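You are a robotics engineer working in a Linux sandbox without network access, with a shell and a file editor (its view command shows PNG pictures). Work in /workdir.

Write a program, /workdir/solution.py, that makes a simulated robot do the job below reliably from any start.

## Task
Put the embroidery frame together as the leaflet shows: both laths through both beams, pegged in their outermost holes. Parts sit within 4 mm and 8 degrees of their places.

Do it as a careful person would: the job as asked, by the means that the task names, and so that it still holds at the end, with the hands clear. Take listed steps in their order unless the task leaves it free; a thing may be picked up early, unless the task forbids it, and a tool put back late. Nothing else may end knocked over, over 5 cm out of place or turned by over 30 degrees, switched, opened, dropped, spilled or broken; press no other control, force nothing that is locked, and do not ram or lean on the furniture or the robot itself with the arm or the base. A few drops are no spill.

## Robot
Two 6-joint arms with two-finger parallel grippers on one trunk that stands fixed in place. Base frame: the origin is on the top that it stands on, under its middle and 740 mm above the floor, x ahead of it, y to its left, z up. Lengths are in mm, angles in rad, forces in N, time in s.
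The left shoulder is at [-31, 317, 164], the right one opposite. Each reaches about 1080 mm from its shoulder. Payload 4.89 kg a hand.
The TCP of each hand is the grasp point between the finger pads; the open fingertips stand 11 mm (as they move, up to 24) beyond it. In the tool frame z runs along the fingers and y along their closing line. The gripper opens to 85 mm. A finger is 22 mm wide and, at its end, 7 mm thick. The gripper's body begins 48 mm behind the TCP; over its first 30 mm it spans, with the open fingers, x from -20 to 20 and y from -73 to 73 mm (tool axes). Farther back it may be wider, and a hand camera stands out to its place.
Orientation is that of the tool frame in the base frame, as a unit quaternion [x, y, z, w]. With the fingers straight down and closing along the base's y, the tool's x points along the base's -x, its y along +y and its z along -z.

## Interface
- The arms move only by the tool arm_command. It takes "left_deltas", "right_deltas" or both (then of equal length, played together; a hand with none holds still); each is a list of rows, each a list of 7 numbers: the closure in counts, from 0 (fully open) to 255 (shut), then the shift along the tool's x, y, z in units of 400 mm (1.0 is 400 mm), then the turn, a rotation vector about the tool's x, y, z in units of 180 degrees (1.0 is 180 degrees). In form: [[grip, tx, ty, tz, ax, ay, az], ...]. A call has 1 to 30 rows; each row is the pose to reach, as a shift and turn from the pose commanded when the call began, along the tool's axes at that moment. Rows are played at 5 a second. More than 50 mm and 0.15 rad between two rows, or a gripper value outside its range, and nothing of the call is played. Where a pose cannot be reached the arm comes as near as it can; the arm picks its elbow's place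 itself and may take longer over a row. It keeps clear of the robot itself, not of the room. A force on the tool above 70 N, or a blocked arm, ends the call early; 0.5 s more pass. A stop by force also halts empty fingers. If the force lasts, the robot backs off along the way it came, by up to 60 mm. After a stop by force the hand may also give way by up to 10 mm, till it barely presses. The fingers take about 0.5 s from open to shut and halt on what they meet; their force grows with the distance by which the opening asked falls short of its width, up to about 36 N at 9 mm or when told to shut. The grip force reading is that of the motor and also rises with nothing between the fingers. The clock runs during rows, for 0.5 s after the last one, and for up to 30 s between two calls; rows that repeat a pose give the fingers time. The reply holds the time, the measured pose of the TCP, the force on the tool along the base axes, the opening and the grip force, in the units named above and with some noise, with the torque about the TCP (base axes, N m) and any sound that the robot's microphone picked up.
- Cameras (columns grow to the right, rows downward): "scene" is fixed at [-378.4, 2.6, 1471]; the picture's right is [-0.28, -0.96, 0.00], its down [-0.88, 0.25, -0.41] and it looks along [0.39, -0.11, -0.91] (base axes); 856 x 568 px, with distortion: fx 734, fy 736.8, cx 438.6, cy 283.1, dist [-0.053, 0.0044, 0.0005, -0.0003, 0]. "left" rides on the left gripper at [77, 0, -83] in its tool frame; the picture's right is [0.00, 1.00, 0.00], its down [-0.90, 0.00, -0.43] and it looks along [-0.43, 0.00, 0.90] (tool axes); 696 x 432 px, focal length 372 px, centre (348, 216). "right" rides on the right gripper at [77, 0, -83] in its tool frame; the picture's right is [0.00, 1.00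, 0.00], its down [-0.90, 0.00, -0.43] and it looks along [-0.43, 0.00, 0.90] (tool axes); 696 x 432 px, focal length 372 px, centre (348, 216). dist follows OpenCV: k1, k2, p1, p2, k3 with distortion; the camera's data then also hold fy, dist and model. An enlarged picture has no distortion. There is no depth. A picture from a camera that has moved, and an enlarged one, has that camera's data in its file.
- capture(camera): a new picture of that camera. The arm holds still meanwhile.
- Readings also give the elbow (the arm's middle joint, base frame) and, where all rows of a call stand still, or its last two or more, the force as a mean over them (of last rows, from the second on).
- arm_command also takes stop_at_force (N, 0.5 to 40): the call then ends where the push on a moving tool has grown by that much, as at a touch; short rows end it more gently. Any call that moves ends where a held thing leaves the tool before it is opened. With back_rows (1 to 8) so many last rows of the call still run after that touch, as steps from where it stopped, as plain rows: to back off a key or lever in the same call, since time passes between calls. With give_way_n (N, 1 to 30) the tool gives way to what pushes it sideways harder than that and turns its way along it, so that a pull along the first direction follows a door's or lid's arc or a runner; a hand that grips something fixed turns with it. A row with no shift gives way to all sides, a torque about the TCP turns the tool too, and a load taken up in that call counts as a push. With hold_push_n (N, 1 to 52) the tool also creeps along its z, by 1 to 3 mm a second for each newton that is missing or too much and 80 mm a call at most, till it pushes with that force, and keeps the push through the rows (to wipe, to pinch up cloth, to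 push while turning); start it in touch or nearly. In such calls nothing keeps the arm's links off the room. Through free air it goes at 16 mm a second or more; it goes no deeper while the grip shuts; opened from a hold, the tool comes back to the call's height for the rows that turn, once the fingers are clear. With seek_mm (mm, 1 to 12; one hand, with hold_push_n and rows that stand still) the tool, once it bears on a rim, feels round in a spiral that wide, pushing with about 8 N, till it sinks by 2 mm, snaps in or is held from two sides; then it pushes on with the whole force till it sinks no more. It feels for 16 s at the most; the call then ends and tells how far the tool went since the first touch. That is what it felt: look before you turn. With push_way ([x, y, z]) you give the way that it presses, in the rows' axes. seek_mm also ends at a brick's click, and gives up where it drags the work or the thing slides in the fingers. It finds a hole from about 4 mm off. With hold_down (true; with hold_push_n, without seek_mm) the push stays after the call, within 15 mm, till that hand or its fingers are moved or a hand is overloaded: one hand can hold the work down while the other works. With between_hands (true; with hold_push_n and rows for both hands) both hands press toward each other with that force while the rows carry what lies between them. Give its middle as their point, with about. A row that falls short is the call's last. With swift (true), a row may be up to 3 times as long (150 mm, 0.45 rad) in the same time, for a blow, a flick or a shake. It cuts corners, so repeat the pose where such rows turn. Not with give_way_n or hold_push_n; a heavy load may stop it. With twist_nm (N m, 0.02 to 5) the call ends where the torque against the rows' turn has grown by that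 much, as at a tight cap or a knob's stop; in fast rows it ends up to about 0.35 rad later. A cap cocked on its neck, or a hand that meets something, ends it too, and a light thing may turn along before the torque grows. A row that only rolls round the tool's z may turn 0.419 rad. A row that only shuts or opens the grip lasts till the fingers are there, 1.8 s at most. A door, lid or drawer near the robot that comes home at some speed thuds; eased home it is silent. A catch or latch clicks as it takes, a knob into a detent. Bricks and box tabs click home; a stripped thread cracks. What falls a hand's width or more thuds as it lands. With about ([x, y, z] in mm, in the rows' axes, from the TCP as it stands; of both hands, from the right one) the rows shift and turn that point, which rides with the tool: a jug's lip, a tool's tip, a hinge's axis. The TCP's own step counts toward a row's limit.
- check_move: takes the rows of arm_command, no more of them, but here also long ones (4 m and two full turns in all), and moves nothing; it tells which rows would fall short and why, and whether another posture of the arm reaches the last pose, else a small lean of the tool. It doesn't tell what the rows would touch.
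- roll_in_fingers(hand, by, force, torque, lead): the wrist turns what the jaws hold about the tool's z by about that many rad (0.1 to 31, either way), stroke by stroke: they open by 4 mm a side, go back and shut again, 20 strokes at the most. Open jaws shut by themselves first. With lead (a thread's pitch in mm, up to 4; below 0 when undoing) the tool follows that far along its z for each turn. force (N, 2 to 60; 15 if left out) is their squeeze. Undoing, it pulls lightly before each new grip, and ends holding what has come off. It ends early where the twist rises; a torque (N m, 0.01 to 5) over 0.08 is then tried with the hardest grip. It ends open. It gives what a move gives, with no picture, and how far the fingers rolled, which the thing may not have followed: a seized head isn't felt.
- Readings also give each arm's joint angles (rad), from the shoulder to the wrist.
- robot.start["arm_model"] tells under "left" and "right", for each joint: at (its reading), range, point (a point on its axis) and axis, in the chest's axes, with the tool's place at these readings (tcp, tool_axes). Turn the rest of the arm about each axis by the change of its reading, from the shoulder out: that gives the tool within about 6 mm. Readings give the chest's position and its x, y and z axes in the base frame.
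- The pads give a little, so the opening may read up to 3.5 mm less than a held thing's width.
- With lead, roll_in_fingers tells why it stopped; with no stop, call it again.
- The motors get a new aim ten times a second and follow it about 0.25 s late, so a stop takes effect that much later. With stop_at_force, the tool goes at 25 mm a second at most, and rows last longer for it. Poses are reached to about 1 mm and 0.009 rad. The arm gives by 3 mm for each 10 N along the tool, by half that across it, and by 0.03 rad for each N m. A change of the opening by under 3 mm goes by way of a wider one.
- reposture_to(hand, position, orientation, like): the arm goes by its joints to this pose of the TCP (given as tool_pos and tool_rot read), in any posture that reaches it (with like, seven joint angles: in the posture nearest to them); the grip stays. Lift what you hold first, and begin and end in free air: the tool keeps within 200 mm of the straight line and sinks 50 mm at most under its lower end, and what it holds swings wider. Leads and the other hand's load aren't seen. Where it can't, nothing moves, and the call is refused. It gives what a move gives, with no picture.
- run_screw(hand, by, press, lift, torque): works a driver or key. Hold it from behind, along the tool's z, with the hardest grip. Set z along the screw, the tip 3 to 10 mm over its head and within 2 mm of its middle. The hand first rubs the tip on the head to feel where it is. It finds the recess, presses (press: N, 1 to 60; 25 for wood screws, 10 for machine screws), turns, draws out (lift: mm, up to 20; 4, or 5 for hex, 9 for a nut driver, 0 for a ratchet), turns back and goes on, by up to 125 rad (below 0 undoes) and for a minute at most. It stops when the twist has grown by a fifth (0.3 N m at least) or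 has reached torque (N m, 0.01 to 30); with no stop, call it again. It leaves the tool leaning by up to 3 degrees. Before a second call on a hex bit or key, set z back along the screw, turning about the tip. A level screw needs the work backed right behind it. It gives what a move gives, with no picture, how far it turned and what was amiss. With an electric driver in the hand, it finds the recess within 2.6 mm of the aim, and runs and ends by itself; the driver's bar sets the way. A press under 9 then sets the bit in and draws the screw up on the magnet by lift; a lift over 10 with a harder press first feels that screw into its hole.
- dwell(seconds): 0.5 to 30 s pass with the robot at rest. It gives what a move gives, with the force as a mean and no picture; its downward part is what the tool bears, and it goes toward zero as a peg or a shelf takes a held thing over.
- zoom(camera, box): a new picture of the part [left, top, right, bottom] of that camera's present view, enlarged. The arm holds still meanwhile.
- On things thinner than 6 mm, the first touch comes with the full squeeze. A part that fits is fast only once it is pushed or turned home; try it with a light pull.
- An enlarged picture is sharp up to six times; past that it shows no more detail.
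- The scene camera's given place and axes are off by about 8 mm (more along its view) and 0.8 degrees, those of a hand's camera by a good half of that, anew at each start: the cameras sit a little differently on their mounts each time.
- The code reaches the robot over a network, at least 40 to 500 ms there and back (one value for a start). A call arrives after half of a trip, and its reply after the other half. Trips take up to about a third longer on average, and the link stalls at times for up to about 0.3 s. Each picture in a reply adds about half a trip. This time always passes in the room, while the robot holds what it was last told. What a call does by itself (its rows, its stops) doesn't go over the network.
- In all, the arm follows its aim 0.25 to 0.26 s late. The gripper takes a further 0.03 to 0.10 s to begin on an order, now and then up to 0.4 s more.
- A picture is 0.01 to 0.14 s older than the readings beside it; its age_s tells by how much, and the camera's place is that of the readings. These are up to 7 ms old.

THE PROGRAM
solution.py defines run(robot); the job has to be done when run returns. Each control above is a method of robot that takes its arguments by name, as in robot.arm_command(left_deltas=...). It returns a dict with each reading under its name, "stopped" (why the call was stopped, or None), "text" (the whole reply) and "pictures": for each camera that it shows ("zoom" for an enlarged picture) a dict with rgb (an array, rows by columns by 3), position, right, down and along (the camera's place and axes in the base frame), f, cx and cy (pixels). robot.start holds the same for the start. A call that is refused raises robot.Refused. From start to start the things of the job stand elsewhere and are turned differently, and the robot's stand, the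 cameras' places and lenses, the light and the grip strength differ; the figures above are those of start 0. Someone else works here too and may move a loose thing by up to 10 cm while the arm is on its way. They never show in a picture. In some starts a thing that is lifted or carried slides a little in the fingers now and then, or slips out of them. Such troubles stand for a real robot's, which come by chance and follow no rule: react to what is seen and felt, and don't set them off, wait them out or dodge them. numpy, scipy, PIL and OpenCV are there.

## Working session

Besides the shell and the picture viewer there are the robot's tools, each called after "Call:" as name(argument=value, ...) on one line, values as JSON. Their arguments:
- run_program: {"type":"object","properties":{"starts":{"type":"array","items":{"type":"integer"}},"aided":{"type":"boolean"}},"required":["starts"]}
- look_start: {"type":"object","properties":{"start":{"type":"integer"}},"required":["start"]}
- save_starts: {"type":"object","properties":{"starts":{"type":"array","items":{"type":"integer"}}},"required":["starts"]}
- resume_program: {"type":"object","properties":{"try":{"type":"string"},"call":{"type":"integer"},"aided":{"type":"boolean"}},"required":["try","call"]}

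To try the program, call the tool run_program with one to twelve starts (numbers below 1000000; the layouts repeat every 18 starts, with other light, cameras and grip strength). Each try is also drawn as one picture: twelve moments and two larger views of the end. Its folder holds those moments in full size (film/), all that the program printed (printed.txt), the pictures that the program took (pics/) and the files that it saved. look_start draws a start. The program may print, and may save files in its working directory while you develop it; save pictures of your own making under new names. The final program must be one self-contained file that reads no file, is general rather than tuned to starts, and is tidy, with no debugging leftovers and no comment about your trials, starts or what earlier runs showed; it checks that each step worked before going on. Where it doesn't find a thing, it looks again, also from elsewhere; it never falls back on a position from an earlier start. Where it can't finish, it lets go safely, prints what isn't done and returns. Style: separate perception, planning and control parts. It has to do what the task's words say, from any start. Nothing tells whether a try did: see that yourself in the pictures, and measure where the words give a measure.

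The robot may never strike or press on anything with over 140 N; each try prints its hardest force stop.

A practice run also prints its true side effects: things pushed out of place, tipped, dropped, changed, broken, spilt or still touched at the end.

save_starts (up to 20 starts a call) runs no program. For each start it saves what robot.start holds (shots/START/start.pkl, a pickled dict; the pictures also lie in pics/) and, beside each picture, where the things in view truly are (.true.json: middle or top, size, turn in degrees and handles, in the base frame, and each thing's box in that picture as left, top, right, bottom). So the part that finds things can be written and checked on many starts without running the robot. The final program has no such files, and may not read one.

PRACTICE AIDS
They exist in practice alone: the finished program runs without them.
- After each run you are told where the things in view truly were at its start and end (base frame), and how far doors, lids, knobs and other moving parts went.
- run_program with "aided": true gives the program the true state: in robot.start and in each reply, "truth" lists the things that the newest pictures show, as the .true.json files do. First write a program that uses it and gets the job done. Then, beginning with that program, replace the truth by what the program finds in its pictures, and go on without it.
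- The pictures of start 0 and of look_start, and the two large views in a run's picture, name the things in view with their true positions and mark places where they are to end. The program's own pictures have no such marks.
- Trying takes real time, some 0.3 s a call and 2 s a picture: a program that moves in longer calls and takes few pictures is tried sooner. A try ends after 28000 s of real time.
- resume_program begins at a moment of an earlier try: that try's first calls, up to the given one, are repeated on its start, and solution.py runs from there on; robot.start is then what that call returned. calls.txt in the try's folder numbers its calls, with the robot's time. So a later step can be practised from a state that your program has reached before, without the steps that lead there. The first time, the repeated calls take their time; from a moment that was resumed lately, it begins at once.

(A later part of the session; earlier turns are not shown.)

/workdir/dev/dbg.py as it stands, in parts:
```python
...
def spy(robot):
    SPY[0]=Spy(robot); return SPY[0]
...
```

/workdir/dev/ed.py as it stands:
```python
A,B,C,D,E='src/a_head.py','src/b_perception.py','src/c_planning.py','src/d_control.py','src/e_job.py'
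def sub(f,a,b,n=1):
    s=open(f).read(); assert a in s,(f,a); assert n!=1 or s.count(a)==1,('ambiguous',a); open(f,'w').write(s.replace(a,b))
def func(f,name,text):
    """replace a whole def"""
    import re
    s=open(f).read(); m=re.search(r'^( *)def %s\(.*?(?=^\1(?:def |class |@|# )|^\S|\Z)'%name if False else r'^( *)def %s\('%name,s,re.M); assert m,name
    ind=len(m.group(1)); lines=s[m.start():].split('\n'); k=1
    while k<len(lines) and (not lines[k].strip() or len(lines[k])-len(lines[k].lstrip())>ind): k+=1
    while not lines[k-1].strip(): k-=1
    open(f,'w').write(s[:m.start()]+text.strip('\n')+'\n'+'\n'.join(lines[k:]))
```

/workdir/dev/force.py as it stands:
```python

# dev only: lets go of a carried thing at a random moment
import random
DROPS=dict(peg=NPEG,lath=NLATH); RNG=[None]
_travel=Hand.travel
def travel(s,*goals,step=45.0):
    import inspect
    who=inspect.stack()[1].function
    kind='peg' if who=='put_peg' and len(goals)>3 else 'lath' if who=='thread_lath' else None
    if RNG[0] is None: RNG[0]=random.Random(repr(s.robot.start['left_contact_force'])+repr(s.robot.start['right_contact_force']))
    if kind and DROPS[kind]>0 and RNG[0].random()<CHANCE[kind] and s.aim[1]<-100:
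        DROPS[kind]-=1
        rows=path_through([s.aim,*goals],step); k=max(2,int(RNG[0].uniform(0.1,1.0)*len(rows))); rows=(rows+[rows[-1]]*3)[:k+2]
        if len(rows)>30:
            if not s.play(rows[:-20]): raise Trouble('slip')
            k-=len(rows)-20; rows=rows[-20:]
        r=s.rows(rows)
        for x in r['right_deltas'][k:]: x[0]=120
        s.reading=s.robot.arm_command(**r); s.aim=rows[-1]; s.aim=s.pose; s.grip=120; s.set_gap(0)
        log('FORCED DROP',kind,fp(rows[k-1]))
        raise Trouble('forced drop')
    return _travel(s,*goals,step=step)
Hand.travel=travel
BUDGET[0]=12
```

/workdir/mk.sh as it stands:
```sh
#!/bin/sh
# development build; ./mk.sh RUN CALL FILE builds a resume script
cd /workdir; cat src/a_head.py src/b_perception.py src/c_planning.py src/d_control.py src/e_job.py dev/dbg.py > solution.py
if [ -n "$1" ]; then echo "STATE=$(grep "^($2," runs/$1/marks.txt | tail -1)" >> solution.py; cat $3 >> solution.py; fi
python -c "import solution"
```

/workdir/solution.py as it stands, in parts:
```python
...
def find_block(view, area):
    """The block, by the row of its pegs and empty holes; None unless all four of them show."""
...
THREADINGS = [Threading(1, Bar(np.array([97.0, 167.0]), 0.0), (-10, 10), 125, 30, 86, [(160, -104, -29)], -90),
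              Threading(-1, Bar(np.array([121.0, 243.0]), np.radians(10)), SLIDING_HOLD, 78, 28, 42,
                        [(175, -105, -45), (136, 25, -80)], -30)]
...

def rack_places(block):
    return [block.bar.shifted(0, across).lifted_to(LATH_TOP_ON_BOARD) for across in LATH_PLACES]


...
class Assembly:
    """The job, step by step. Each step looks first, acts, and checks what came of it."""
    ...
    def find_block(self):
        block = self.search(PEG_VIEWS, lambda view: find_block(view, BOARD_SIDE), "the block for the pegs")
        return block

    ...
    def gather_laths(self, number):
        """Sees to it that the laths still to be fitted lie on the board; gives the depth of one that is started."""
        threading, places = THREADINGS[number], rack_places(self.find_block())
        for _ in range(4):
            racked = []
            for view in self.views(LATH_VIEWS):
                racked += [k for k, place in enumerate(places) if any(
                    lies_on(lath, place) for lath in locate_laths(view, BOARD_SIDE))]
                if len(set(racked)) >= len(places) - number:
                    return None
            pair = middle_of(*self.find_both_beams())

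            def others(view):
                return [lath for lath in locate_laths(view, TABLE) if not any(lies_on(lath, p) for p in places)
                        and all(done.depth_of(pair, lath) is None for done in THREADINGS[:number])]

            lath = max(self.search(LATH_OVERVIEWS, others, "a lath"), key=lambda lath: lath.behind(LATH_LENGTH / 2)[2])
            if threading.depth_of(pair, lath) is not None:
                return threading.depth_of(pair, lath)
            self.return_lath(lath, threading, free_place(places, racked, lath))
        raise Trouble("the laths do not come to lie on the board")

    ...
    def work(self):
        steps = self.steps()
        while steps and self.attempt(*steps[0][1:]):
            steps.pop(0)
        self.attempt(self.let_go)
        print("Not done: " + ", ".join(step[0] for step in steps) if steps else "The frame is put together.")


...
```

Call:
run_program(starts=[400,401,402,403,404,405,406,407,408,409,410,411])

```text
start 400: the program ran to its end; ended at 1120 s after 613 calls; force stops 0; side effects: none; picture: runs/058_start400/film.png
truly, at the start (base frame, mm): frame beam middle [101.0, 155.0, 13.0], turned -89.0 degrees; frame lath middle [106.0, -161.0, 24.0], turned -90.0 degrees; frame lath middle [106.0, -213.0, 24.0], turned -90.0 degrees; brass peg middle [30.0, -271.0, 32.0], turned 90.0 degrees; brass peg middle [80.0, -271.0, 32.0], turned 90.0 degrees; brass peg middle [130.0, -271.0, 32.0], turned 90.0 degrees; brass peg middle [180.0, -271.0, 32.0], turned 90.0 degrees; frame leaflet middle [443.0, 65.0, 133.0], turned -72.0 degrees; yellow t-shirt middle [322.0, -444.0, 9.0], its own corners (two of the hem, then the upper outer ends) [[388.0, -323.0, 2.0],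 [381.0, -324.0, 16.0], [459.0, -425.0, 9.0], [468.0, -435.0, 10.0]], the middle of its top edge [226.0, -347.0, 23.0], 32% lying open; lath board middle [106.0, -216.0, 17.0], turned -90.0 degrees
truly, at the end (base frame, mm): frame beam middle [136.0, 108.0, 13.0], turned -89.0 degrees; frame beam middle [137.0, 289.0, 13.0], turned -90.0 degrees; frame lath middle [42.0, 198.0, 13.0], turned 180.0 degrees; frame lath middle [232.0, 199.0, 13.0], turned 180.0 degrees; brass peg middle [41.0, 108.0, 24.0], turned -30.0 degrees; brass peg middle [231.0, 110.0, 24.0], turned -90.0 degrees; brass peg middle [42.0, 288.0, 24.0], turned -30.0 degrees; brass peg middle [232.0, 289.0, 24.0], turned -90.0 degrees; frame leaflet middle [443.0, 65.0, 133.0], turned -72.0 degrees; pink scarf middle [345.0, 508.0, 18.0], its own corners [[384.0, 483.0, 1.0], [445.0, 590.0, 1.0], [250.0, 601.0, 1.0], [215.0, 441.0, 1.0]], 37% lying open
The frame is put together.

start 401: the program ran to its end; ended at 1165 s after 663 calls; force stops 0; side effects: none; picture: runs/058_start401/film.png
truly, at the start (base frame, mm): frame beam middle [94.0, 142.0, 13.0], turned -100.0 degrees; frame beam middle [100.0, 294.0, 13.0], turned -85.0 degrees; frame lath middle [106.0, -155.0, 24.0], turned -92.0 degrees; frame lath middle [104.0, -207.0, 24.0], turned -92.0 degrees; brass peg middle [27.0, -262.0, 32.0], turned 88.0 degrees; brass peg middle [77.0, -264.0, 32.0], turned 88.0 degrees; brass peg middle [127.0, -266.0, 32.0], turned 88.0 degrees; frame leaflet middle [416.0, 44.0, 133.0], turned -79.0 degrees; yellow t-shirt middle [322.0, -444.0, 9.0], its own corners (two of the hem, then the upper outer ends) [[388.0, -323.0, 2.0], [381.0, -324.0, 16.0], [459.0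, -425.0, 9.0], [468.0, -435.0, 10.0]], the middle of its top edge [226.0, -347.0, 23.0], 32% lying open
truly, at the end (base frame, mm): frame beam middle [137.0, 109.0, 13.0], turned -90.0 degrees; frame beam middle [137.0, 289.0, 13.0], turned -90.0 degrees; frame lath middle [42.0, 200.0, 13.0], turned 180.0 degrees; frame lath middle [232.0, 198.0, 13.0], turned 180.0 degrees; brass peg middle [42.0, 110.0, 24.0], turned 151.0 degrees; brass peg middle [232.0, 108.0, 24.0], turned -93.0 degrees; brass peg middle [42.0, 289.0, 24.0], turned -33.0 degrees; brass peg middle [232.0, 288.0, 24.0], turned -93.0 degrees; frame leaflet middle [416.0, 44.0, 133.0], turned -79.0 degrees; pink scarf middle [345.0, 508.0, 18.0], its own corners [[384.0, 483.0, 1.0], [445.0, 590.0, 1.0], [250.0, 601.0, 1.0], [215.0, 441.0, 1.0]], 37% lying open
Trouble: stopped in row 24 (right hand): the held thing left the tool; the commanded pose is now the measured one
Trouble: stopped in row 17 (right hand): the held thing left the tool; the commanded pose is now the measured one
The frame is put together.

start 402: the program ran to its end; ended at 1003 s after 662 calls; force stops 0; side effects: none; picture: runs/058_start402/film.png
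truly, at the start (base frame, mm): frame beam middle [81.0, 140.0, 13.0], turned -74.0 degrees; frame beam middle [101.0, 277.0, 13.0], turned -74.0 degrees; frame lath middle [126.0, -161.0, 24.0], turned -93.0 degrees; frame lath middle [123.0, -213.0, 24.0], turned -93.0 degrees; brass peg middle [46.0, -267.0, 32.0], turned 87.0 degrees; brass peg middle [96.0, -269.0, 32.0], turned 87.0 degrees; brass peg middle [145.0, -272.0, 32.0], turned 87.0 degrees; brass peg middle [195.0, -274.0, 32.0], turned 87.0 degrees; frame leaflet middle [479.0, 122.0, 133.0], turned -103.0 degrees; lath board middle [123.0, -216.0, 17.0], turned -93.0 degrees
truly, at the end (base frame, mm): frame beam middle [140.0, 110.0, 13.0], turned -89.0 degrees; frame beam middle [138.0, 290.0, 13.0], turned -90.0 degrees; frame lath middle [44.0, 199.0, 13.0], turned -179.0 degrees; frame lath middle [234.0, 201.0, 13.0], turned -180.0 degrees; brass peg middle [45.0, 108.0, 24.0], turned -33.0 degrees; brass peg middle [235.0, 111.0, 24.0], turned -92.0 degrees; brass peg middle [43.0, 289.0, 24.0], turned -34.0 degrees; brass peg middle [233.0, 291.0, 24.0], turned -105.0 degrees; frame leaflet middle [479.0, 122.0, 133.0], turned -103.0 degrees; pink scarf middle [345.0, 508.0, 18.0], its own corners [[384.0, 483.0, 1.0], [445.0, 590.0, 1.0], [250.0, 601.0, 1.0], [215.0, 441.0, 1.0]], 37% lying open
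Trouble: the left arm does not reach [-300.  250.  350.]
The frame is put together.

start 403: the program ran to its end; ended at 1030 s after 615 calls; force stops 0; side effects: none; picture: runs/058_start403/film.png
truly, at the start (base frame, mm): frame beam middle [124.0, 145.0, 13.0], turned -95.0 degrees; frame beam middle [92.0, 297.0, 13.0], turned -87.0 degrees; frame lath middle [132.0, -162.0, 24.0], turned -91.0 degrees; frame lath middle [131.0, -214.0, 24.0], turned -91.0 degrees; brass peg middle [56.0, -271.0, 32.0], turned 89.0 degrees; brass peg middle [106.0, -272.0, 32.0], turned 89.0 degrees; brass peg middle [156.0, -272.0, 32.0], turned 89.0 degrees; brass peg middle [206.0, -273.0, 32.0], turned 89.0 degrees; frame leaflet middle [389.0, -23.0, 133.0], turned -90.0 degrees; yellow t-shirt middle [322.0, -444.0, 9.0], its own corners (two of the hem, then the upper outer ends) [[388.0, -323.0, 2.0], [381.0, -324.0, 16.0], [459.0, -425.0, 9.0], [468.0, -435.0, 10.0]], the middle of its top edge [226.0, -347.0, 23.0], 32% lying open; lath board middle [131.0, -217.0, 17.0], turned -91.0 degrees
truly, at the end (base frame, mm): frame beam middle [139.0, 109.0, 13.0], turned -90.0 degrees; frame beam middle [138.0, 289.0, 13.0], turned -90.0 degrees; frame lath middle [44.0, 199.0, 13.0], turned -180.0 degrees; frame lath middle [234.0, 199.0, 13.0], turned -180.0 degrees; brass peg middle [44.0, 109.0, 24.0], turned -31.0 degrees; brass peg middle [234.0, 109.0, 24.0], turned -89.0 degrees; brass peg middle [44.0, 289.0, 24.0], turned -32.0 degrees; brass peg middle [233.0, 289.0, 24.0], turned -91.0 degrees; frame leaflet middle [389.0, -23.0, 133.0], turned -90.0 degrees; pink scarf middle [345.0, 508.0, 18.0], its own corners [[384.0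, 483.0, 1.0], [445.0, 590.0, 1.0], [250.0, 601.0, 1.0], [215.0, 441.0, 1.0]], 37% lying open
The frame is put together.

start 404: the program ran to its end; ended at 2045 s after 1122 calls; force stops 0; side effects: none; picture: runs/058_start404/film.png
truly, at the start (base frame, mm): frame beam middle [158.0, 124.0, 13.0], turned -66.0 degrees; frame beam middle [143.0, 268.0, 13.0], turned -83.0 degrees; frame lath middle [108.0, -160.0, 24.0], turned -90.0 degrees; frame lath middle [108.0, -212.0, 24.0], turned -90.0 degrees; brass peg middle [33.0, -270.0, 32.0], turned 90.0 degrees; brass peg middle [83.0, -270.0, 32.0], turned 90.0 degrees; brass peg middle [133.0, -270.0, 32.0], turned 90.0 degrees; frame leaflet middle [470.0, 152.0, 133.0], turned -96.0 degrees; yellow t-shirt middle [322.0, -444.0, 9.0], its own corners (two of the hem, then the upper outer ends) [[388.0, -323.0, 2.0], [381.0, -324.0, 16.0], [459.0, -425.0, 9.0], [468.0, -435.0, 10.0]], the middle of its top edge [226.0, -347.0, 23.0], 32% lying open
truly, at the end (base frame, mm): frame beam middle [142.0, 114.0, 13.0], turned -89.0 degrees; frame beam middle [136.0, 294.0, 13.0], turned -88.0 degrees; frame lath middle [44.0, 202.0, 13.0], turned -178.0 degrees; frame lath middle [234.0, 206.0, 13.0], turned -178.0 degrees; brass peg middle [46.0, 113.0, 24.0], turned -42.0 degrees; brass peg middle [236.0, 116.0, 24.0], turned 74.0 degrees; brass peg middle [41.0, 292.0, 24.0], turned -13.0 degrees; brass peg middle [231.0, 296.0, 24.0], turned -74.0 degrees; frame leaflet middle [470.0, 152.0, 133.0], turned -96.0 degrees; pink scarf middle [345.0, 508.0, 18.0], its own corners [[384.0, 483.0, 1.0], [445.0, 590.0, 1.0], [250.0, 601.0, 1.0], [215.0, 441.0, 1.0]], 37% lying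 open
Trouble: the left arm does not reach [-300.  250.  350.]
Trouble: stopped in row 10 (right hand): the held thing left the tool; the commanded pose is now the measured one
Trouble: stopped in row 9 (right hand): the held thing left the tool; the commanded pose is now the measured one
Trouble: the fingers find no room beside the peg
Trouble: the fingers find no room beside the peg
The frame is put together.

start 405: the program ran to its end; ended at 871 s after 544 calls; force stops 0; side effects: none; picture: runs/058_start405/film.png
truly, at the start (base frame, mm): frame beam middle [99.0, 138.0, 13.0], turned -95.0 degrees; frame beam middle [92.0, 261.0, 13.0], turned -63.0 degrees; frame lath middle [108.0, -161.0, 24.0], turned -92.0 degrees; frame lath middle [106.0, -213.0, 24.0], turned -92.0 degrees; brass peg middle [29.0, -268.0, 32.0], turned 88.0 degrees; brass peg middle [79.0, -270.0, 32.0], turned 88.0 degrees; brass peg middle [129.0, -271.0, 32.0], turned 88.0 degrees; brass peg middle [179.0, -273.0, 32.0], turned 88.0 degrees; frame leaflet middle [408.0, 32.0, 133.0], turned -90.0 degrees; yellow t-shirt middle [322.0, -444.0, 9.0], its own corners (two of the hem, then the upper outer ends) [[388.0, -323.0, 2.0], [381.0, -324.0, 16.0], [459.0, -425.0, 9.0], [468.0, -435.0, 10.0]], the middle of its top edge [226.0, -347.0, 23.0], 32% lying open
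truly, at the end (base frame, mm): frame beam middle [135.0, 110.0, 13.0], turned -91.0 degrees; frame beam middle [135.0, 291.0, 13.0], turned -90.0 degrees; frame lath middle [40.0, 201.0, 13.0], turned 180.0 degrees; frame lath middle [230.0, 199.0, 13.0], turned 180.0 degrees; brass peg middle [40.0, 111.0, 24.0], turned -33.0 degrees; brass peg middle [231.0, 109.0, 24.0], turned -92.0 degrees; brass peg middle [40.0, 291.0, 24.0], turned -33.0 degrees; brass peg middle [231.0, 290.0, 24.0], turned -93.0 degrees; frame leaflet middle [408.0, 32.0, 133.0], turned -90.0 degrees; pink scarf middle [345.0, 508.0, 18.0], its own corners [[384.0, 483.0, 1.0], [445.0, 590.0, 1.0], [250.0, 601.0, 1.0], [215.0, 441.0, 1.0]], 37% lying open
The frame is put together.

start 406: the program ran to its end; ended at 838 s after 487 calls; force stops 0; side effects: none; picture: runs/058_start406/film.png
truly, at the start (base frame, mm): frame beam middle [114.0, 134.0, 13.0], turned -86.0 degrees; frame beam middle [135.0, 301.0, 13.0], turned -88.0 degrees; frame lath middle [108.0, -160.0, 24.0], turned -90.0 degrees; frame lath middle [108.0, -212.0, 24.0], turned -90.0 degrees; brass peg middle [33.0, -270.0, 32.0], turned 90.0 degrees; brass peg middle [83.0, -270.0, 32.0], turned 90.0 degrees; brass peg middle [133.0, -270.0, 32.0], turned 90.0 degrees; frame leaflet middle [408.0, 105.0, 133.0], turned -89.0 degrees; yellow t-shirt middle [322.0, -444.0, 9.0], its own corners (two of the hem, then the upper outer ends) [[388.0, -323.0, 2.0], [381.0, -324.0, 16.0], [459.0, -425.0, 9.0], [468.0, -435.0, 10.0]], the middle of its top edge [226.0, -347.0, 23.0], 32% lying open
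truly, at the end (base frame, mm): frame beam middle [140.0, 110.0, 13.0], turned -90.0 degrees; frame beam middle [140.0, 290.0, 13.0], turned -90.0 degrees; frame lath middle [45.0, 200.0, 13.0], turned -180.0 degrees; frame lath middle [235.0, 200.0, 13.0], turned -180.0 degrees; brass peg middle [45.0, 110.0, 24.0], turned -30.0 degrees; brass peg middle [235.0, 110.0, 24.0], turned -89.0 degrees; brass peg middle [45.0, 290.0, 24.0], turned -30.0 degrees; brass peg middle [235.0, 290.0, 24.0], turned -76.0 degrees; frame leaflet middle [408.0, 105.0, 133.0], turned -89.0 degrees; pink scarf middle [345.0, 508.0, 18.0], its own corners [[384.0, 483.0, 1.0], [445.0, 590.0, 1.0], [250.0, 601.0, 1.0], [215.0, 441.0, 1.0]], 37% lying open
The frame is put together.

start 407: the program ran to its end; ended at 999 s after 612 calls; force stops 0; side effects: none; picture: runs/058_start407/film.png
truly, at the start (base frame, mm): frame beam middle [93.0, 120.0, 13.0], turned -81.0 degrees; frame beam middle [89.0, 283.0, 13.0], turned -67.0 degrees; frame lath middle [108.0, -160.0, 24.0], turned -90.0 degrees; frame lath middle [108.0, -212.0, 24.0], turned -90.0 degrees; brass peg middle [33.0, -270.0, 32.0], turned 90.0 degrees; brass peg middle [83.0, -270.0, 32.0], turned 90.0 degrees; brass peg middle [133.0, -270.0, 32.0], turned 90.0 degrees; brass peg middle [183.0, -270.0, 32.0], turned 90.0 degrees; frame leaflet middle [394.0, 62.0, 133.0], turned -98.0 degrees; yellow t-shirt middle [322.0, -444.0, 9.0], its own corners (two of the hem, then the upper outer ends) [[388.0, -323.0, 2.0], [381.0, -325.0, 16.0], [459.0, -425.0, 9.0], [468.0, -435.0, 10.0]], the middle of its top edge [226.0, -347.0, 23.0], 32% lying open
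truly, at the end (base frame, mm): frame beam middle [133.0, 109.0, 13.0], turned -90.0 degrees; frame beam middle [134.0, 290.0, 13.0], turned -90.0 degrees; frame lath middle [38.0, 200.0, 13.0], turned 180.0 degrees; frame lath middle [228.0, 199.0, 13.0], turned 180.0 degrees; brass peg middle [38.0, 109.0, 24.0], turned -15.0 degrees; brass peg middle [228.0, 108.0, 24.0], turned -90.0 degrees; brass peg middle [40.0, 290.0, 24.0], turned -17.0 degrees; brass peg middle [229.0, 289.0, 24.0], turned -90.0 degrees; frame leaflet middle [394.0, 62.0, 133.0], turned -98.0 degrees; pink scarf middle [345.0, 508.0, 18.0], its own corners [[384.0, 483.0, 1.0], [445.0, 590.0, 1.0], [250.0, 601.0, 1.0], [216.0, 441.0, 1.0]], 37% lying open
Trouble: the right hand met something on its way down
Trouble: stopped in row 13 (right hand): the held thing left the tool; the commanded pose is now the measured one
The frame is put together.

start 408: the program ran to its end; ended at 948 s after 546 calls; force stops 0; side effects: none; picture: runs/058_start408/film.png
truly, at the start (base frame, mm): frame beam middle [84.0, 143.0, 13.0], turned -107.0 degrees; frame beam middle [92.0, 285.0, 13.0], turned -72.0 degrees; frame lath middle [110.0, -158.0, 24.0], turned -90.0 degrees; frame lath middle [109.0, -210.0, 24.0], turned -90.0 degrees; brass peg middle [34.0, -268.0, 32.0], turned 90.0 degrees; brass peg middle [84.0, -268.0, 32.0], turned 90.0 degrees; brass peg middle [134.0, -268.0, 32.0], turned 90.0 degrees; brass peg middle [184.0, -269.0, 32.0], turned 90.0 degrees; frame leaflet middle [416.0, 102.0, 133.0], turned -103.0 degrees; yellow t-shirt middle [322.0, -444.0, 9.0], its own corners (two of the hem, then the upper outer ends) [[388.0, -323.0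, 2.0], [381.0, -324.0, 16.0], [459.0, -425.0, 9.0], [468.0, -435.0, 10.0]], the middle of its top edge [226.0, -347.0, 23.0], 32% lying open
truly, at the end (base frame, mm): frame beam middle [135.0, 109.0, 13.0], turned -90.0 degrees; frame beam middle [136.0, 290.0, 13.0], turned -90.0 degrees; frame lath middle [41.0, 199.0, 13.0], turned 180.0 degrees; frame lath middle [230.0, 198.0, 13.0], turned 180.0 degrees; brass peg middle [40.0, 109.0, 24.0], turned -30.0 degrees; brass peg middle [230.0, 108.0, 24.0], turned -90.0 degrees; brass peg middle [41.0, 290.0, 24.0], turned -30.0 degrees; brass peg middle [231.0, 289.0, 24.0], turned -91.0 degrees; frame leaflet middle [416.0, 102.0, 133.0], turned -103.0 degrees; pink scarf middle [345.0, 508.0, 18.0], its own corners [[384.0, 483.0, 1.0], [445.0, 590.0, 1.0], [250.0, 601.0, 1.0], [215.0, 441.0, 1.0]], 37% lying open
The frame is put together.

start 409: the program ran to its end; ended at 979 s after 496 calls; force stops 0; side effects: none; picture: runs/058_start409/film.png
truly, at the start (base frame, mm): frame beam middle [116.0, 145.0, 13.0], turned -116.0 degrees; frame beam middle [92.0, 296.0, 13.0], turned -84.0 degrees; frame lath middle [108.0, -160.0, 24.0], turned -90.0 degrees; frame lath middle [108.0, -212.0, 24.0], turned -90.0 degrees; brass peg middle [33.0, -270.0, 32.0], turned 90.0 degrees; brass peg middle [83.0, -270.0, 32.0], turned 90.0 degrees; brass peg middle [133.0, -270.0, 32.0], turned 90.0 degrees; brass peg middle [183.0, -270.0, 32.0], turned 90.0 degrees; frame leaflet middle [429.0, 145.0, 133.0], turned -92.0 degrees; yellow t-shirt middle [322.0, -444.0, 9.0], its own corners (two of the hem, then the upper outer ends) [[388.0, -323.0, 2.0], [381.0, -324.0, 16.0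], [459.0, -425.0, 9.0], [468.0, -435.0, 10.0]], the middle of its top edge [226.0, -347.0, 23.0], 32% lying open
truly, at the end (base frame, mm): frame beam middle [139.0, 110.0, 13.0], turned -91.0 degrees; frame beam middle [141.0, 290.0, 13.0], turned -91.0 degrees; frame lath middle [45.0, 200.0, 13.0], turned 179.0 degrees; frame lath middle [235.0, 199.0, 13.0], turned 179.0 degrees; brass peg middle [44.0, 111.0, 24.0], turned -30.0 degrees; brass peg middle [234.0, 108.0, 24.0], turned -90.0 degrees; brass peg middle [46.0, 291.0, 24.0], turned -30.0 degrees; brass peg middle [237.0, 289.0, 24.0], turned -90.0 degrees; frame leaflet middle [429.0, 145.0, 133.0], turned -92.0 degrees; pink scarf middle [345.0, 508.0, 18.0], its own corners [[384.0, 483.0, 1.0], [445.0, 590.0, 1.0], [250.0, 601.0, 1.0], [215.0, 441.0, 1.0]], 37% lying open
The frame is put together.

start 410: the program ran to its end; ended at 974 s after 560 calls; force stops 0; side effects: none; picture: runs/058_start410/film.png
truly, at the start (base frame, mm): frame beam middle [84.0, 112.0, 13.0], turned -100.0 degrees; frame beam middle [94.0, 272.0, 13.0], turned -68.0 degrees; frame lath middle [108.0, -160.0, 24.0], turned -90.0 degrees; frame lath middle [108.0, -212.0, 24.0], turned -90.0 degrees; brass peg middle [33.0, -270.0, 32.0], turned 90.0 degrees; brass peg middle [83.0, -270.0, 32.0], turned 90.0 degrees; brass peg middle [133.0, -270.0, 32.0], turned 90.0 degrees; brass peg middle [183.0, -270.0, 32.0], turned 90.0 degrees; frame leaflet middle [429.0, 34.0, 133.0], turned -100.0 degrees; yellow t-shirt middle [322.0, -444.0, 9.0], its own corners (two of the hem, then the upper outer ends) [[388.0, -323.0, 2.0], [381.0, -324.0, 16.0], [459.0, -425.0, 9.0], [468.0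, -435.0, 10.0]], the middle of its top edge [226.0, -347.0, 23.0], 32% lying open
truly, at the end (base frame, mm): frame beam middle [138.0, 113.0, 13.0], turned -90.0 degrees; frame beam middle [137.0, 292.0, 13.0], turned -89.0 degrees; frame lath middle [43.0, 202.0, 13.0], turned -180.0 degrees; frame lath middle [233.0, 203.0, 13.0], turned -180.0 degrees; brass peg middle [44.0, 112.0, 24.0], turned -30.0 degrees; brass peg middle [233.0, 113.0, 24.0], turned -91.0 degrees; brass peg middle [42.0, 292.0, 24.0], turned -30.0 degrees; brass peg middle [232.0, 293.0, 24.0], turned -90.0 degrees; frame leaflet middle [429.0, 34.0, 133.0], turned -100.0 degrees; pink scarf middle [345.0, 508.0, 18.0], its own corners [[384.0, 483.0, 1.0], [445.0, 590.0, 1.0], [250.0, 601.0, 1.0], [215.0, 441.0, 1.0]], 37% lying open
Trouble: the beams do not slide
The frame is put together.

start 411: the program ran to its end; ended at 1021 s after 499 calls; force stops 0; side effects: none; picture: runs/058_start411/film.png
truly, at the start (base frame, mm): frame beam middle [107.0, 121.0, 13.0], turned -97.0 degrees; frame beam middle [99.0, 300.0, 13.0], turned -81.0 degrees; frame lath middle [108.0, -160.0, 24.0], turned -90.0 degrees; frame lath middle [108.0, -212.0, 24.0], turned -90.0 degrees; brass peg middle [33.0, -270.0, 32.0], turned 90.0 degrees; brass peg middle [83.0, -270.0, 32.0], turned 90.0 degrees; brass peg middle [133.0, -270.0, 32.0], turned 90.0 degrees; brass peg middle [183.0, -270.0, 32.0], turned 90.0 degrees; frame leaflet middle [413.0, 82.0, 133.0], turned -90.0 degrees; yellow t-shirt middle [322.0, -444.0, 9.0], its own corners (two of the hem, then the upper outer ends) [[388.0, -323.0, 2.0], [381.0, -325.0, 16.0], [459.0, -425.0, 9.0],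 [468.0, -435.0, 10.0]], the middle of its top edge [226.0, -347.0, 23.0], 32% lying open; lath board middle [108.0, -215.0, 17.0], turned -90.0 degrees
truly, at the end (base frame, mm): frame beam middle [120.0, 228.0, 13.0], turned -80.0 degrees; frame beam middle [114.0, 260.0, 13.0], turned -80.0 degrees; frame lath middle [108.0, -212.0, 24.0], turned -90.0 degrees; frame lath middle [216.0, 233.0, 13.0], turned -169.0 degrees; brass peg middle [33.0, -270.0, 32.0], turned 90.0 degrees; brass peg middle [83.0, -270.0, 32.0], turned 90.0 degrees; brass peg middle [133.0, -270.0, 32.0], turned 90.0 degrees; brass peg middle [183.0, -270.0, 32.0], turned 90.0 degrees; lath board middle [108.0, -215.0, 17.0], turned -90.0 degrees; frame leaflet middle [413.0, 82.0, 133.0], turned -90.0 degrees; yellow t-shirt middle [322.0, -444.0, 9.0], its own corners (two of the hem, then the upper outer ends) [[388.0, -323.0, 2.0], [381.0, -325.0, 16.0], [459.0, -425.0, 9.0], [468.0, -435.0, 10.0]], the middle of its top edge [226.0, -347.0, 23.0], 32% lying open
Trouble: stopped in row 13 (right hand): the held thing left the tool; the commanded pose is now the measured one
Trouble: the right arm does not reach [  72. -212.   68.]
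Trouble: the right hand met something on its way down
Trouble: the right arm does not reach [  72. -212.   68.]
Trouble: the right arm does not reach [  72. -212.   68.]
Trouble: the right hand met something on its way down
Trouble: stopped in row 1 (right hand): the arm was blocked (arm near the robot's body); the commanded pose is now the measured one
Trouble: the right hand met something on its way down
Trouble: the right arm does not reach [  72. -212.   68.]
Trouble: the right arm does not reach [  72. -212.   68.]
Trouble: the right hand met something on its way down
Trouble: the right arm does not reach [  72. -212.   68.]
Trouble: the right arm does not reach [  72. -212.   68.]
Trouble: stopped in row 1 (right hand): the arm was blocked (arm near the robot's body); the commanded pose is now the measured one
Trouble: the right arm does not reach [  72. -212.   68.]
Not done: lath 2, making room for the frame, drawing the beams apart, peg 1, peg 2, peg 3, peg 4, the last check
```

```bash
cd /workdir; ls runs/058_start411 runs/058_start411/pics | head -80; wc -l runs/058_start411/calls.txt; sed -n 100,215p runs/058_start411/calls.txt | awk '{printf "%s:%s:%s ", $1,$2,substr($4,1,3)} END{print ""}'
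```

```text
runs/058_start411:
calls.txt
film
film.png
pics
printed.txt
solution.py

runs/058_start411/pics:
000_left.json
000_left.png
000_right.json
000_right.png
000_scene.json
000_scene.png
007_right.json
007_right.png
009_right.json
009_right.png
012_right.json
012_right.png
014_right.json
014_right.png
017_right.json
017_right.png
019_right.json
019_right.png
021_right.json
021_right.png
025_right.json
025_right.png
027_right.json
027_right.png
030_right.json
030_right.png
037_right.json
037_right.png
046_right.json
046_right.png
068_right.json
068_right.png
078_right.json
078_right.png
088_right.json
088_right.png
097_right.json
097_right.png
100_right.json
100_right.png
108_right.json
108_right.png
110_right.json
110_right.png
123_right.json
123_right.png
138_right.json
138_right.png
153_right.json
153_right.png
155_right.json
155_right.png
166_right.json
166_right.png
177_right.json
177_right.png
179_right.json
179_right.png
181_right.json
181_right.png
184_right.json
184_right.png
186_right.json
186_right.png
188_right.json
188_right.png
205_right.json
205_right.png
207_right.json
207_right.png
218_right.json
499 runs/058_start411/calls.txt
100:160.8:arm 101:160.9:cap 102:161.2:che 103:162.8:arm 104:164.2:arm 105:166.2:arm 106:167.6:arm 107:168.7:arm 108:171.3:arm 109:172.3:arm 110:173.8:arm 111:175.2:arm 112:176.9:arm 113:178.3:arm 114:178.4:cap 115:182.4:arm 116:183.8:arm 117:185.7:arm 118:186.7:arm 119:188.6:arm 120:194.7:arm 121:199.1:arm 122:200.6:arm 123:202.4:arm 124:208.4:arm 125:212.1:arm 126:212.2:cap 127:216.2:arm 128:216.3:cap 129:218.0:arm 130:219.9:arm 131:220.9:arm 132:222.0:arm 133:223.9:arm 134:225.0:arm 135:226.0:arm 136:227.5:arm 137:228.9:arm 138:229.0:cap 139:232.4:arm 140:233.6:arm 141:235.4:arm 142:238.5:arm 143:239.9:arm 144:241.4:arm 145:247.8:arm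 146:251.7:arm 147:251.8:cap 148:255.8:arm 149:255.9:cap 150:257.8:arm 151:257.9:cap 152:261.9:arm 153:262.1:cap 154:266.1:arm 155:266.3:cap 156:269.3:arm 157:269.4:cap 158:269.7:che 159:271.3:arm 160:274.0:arm 161:275.0:arm 162:277.0:arm 163:278.0:arm 164:279.5:arm 165:281.3:arm 166:283.9:arm 167:286.9:arm 168:288.3:arm 169:289.7:arm 170:291.4:arm 171:293.0:arm 172:293.1:cap 173:296.6:arm 174:296.8:cap 175:298.6:arm 176:300.6:arm 177:301.7:arm 178:303.6:arm 179:304.7:arm 180:305.9:arm 181:307.6:arm 182:309.2:arm 183:311.3:arm 184:311.4:cap 185:314.6:arm 186:320.1:arm 187:322.3:arm 188:323.3:arm 189:324.4:arm 190:326.3:arm 191:332.4:arm 192:336.0:arm 193:336.1:cap 194:340.1:arm 195:340.2:cap 196:342.0:arm 197:343.6:arm 198:344.7:arm 199:346.3:arm 200:348.4:arm 201:349.8:arm 202:351.3:arm 203:357.7:arm 204:361.5:arm 205:361.7:cap 206:365.7:arm 207:365.8:cap 208:369.3:arm 209:369.4:cap 210:372.6:arm 211:378.1:arm 212:380.4:arm 213:381.4:arm 214:383.4:arm 215:384.4:arm 
```

View /workdir/runs/058_start411/film.png

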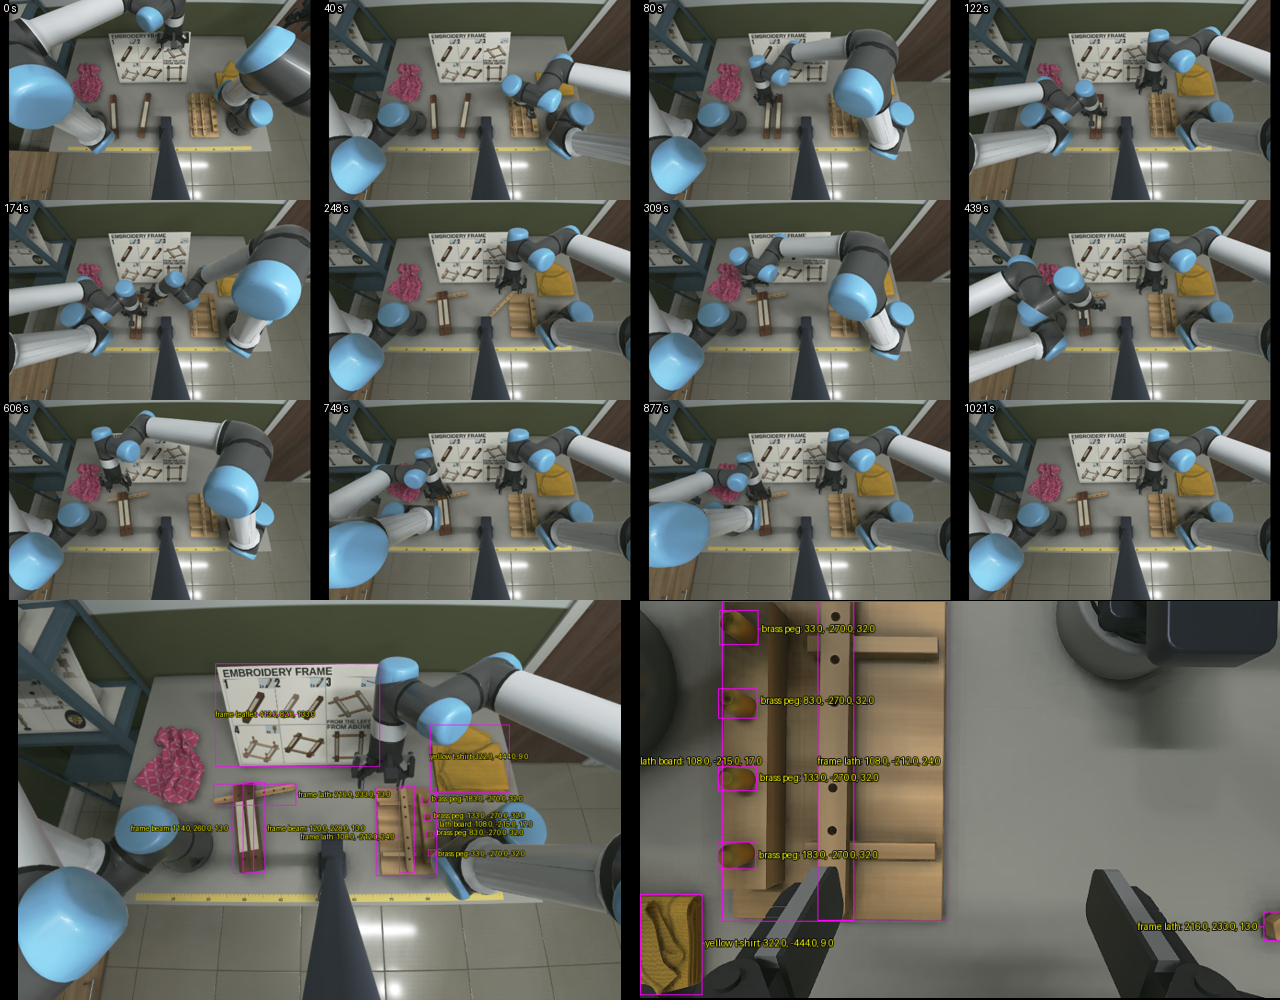

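```bash
cd /workdir; cat > /tmp/e3.py <<'EOF'
import sys; sys.path.insert(0,'dev')
from ed import *
sub(E,'''        threading, places = THREADINGS[number], rack_places(self.find_block())
''','''        threading, places = THREADINGS[number], rack_places(self.find_block())[number:]
''')
sub(E,'''                if len(set(racked)) >= len(places) - number:
''','''                if len(set(racked)) == len(places):
''')
sub(E,'''"""Sees to it that the laths still to be fitted lie on the board; gives the depth of one that is started."""''','''"""Sees to it that the laths still to be fitted lie in their places; gives the depth of one that is started."""''')
sub(C,'''def rack_places(block):
''','''def rack_places(block):
    """The places of the laths on the board, in the order in which they are taken."""
''')
EOF
python /tmp/e3.py; cat > dev/short.py <<'EOF'

def run(robot): Assembly(spy(robot)).work(0,5)
EOF
./mk.sh && (echo "NPEG,NLATH,CHANCE=0,3,dict(peg=0,lath=0.7)"; cat dev/force.py dev/short.py) >> solution.py; python -c "import solution"
```

```text
(no output)
```

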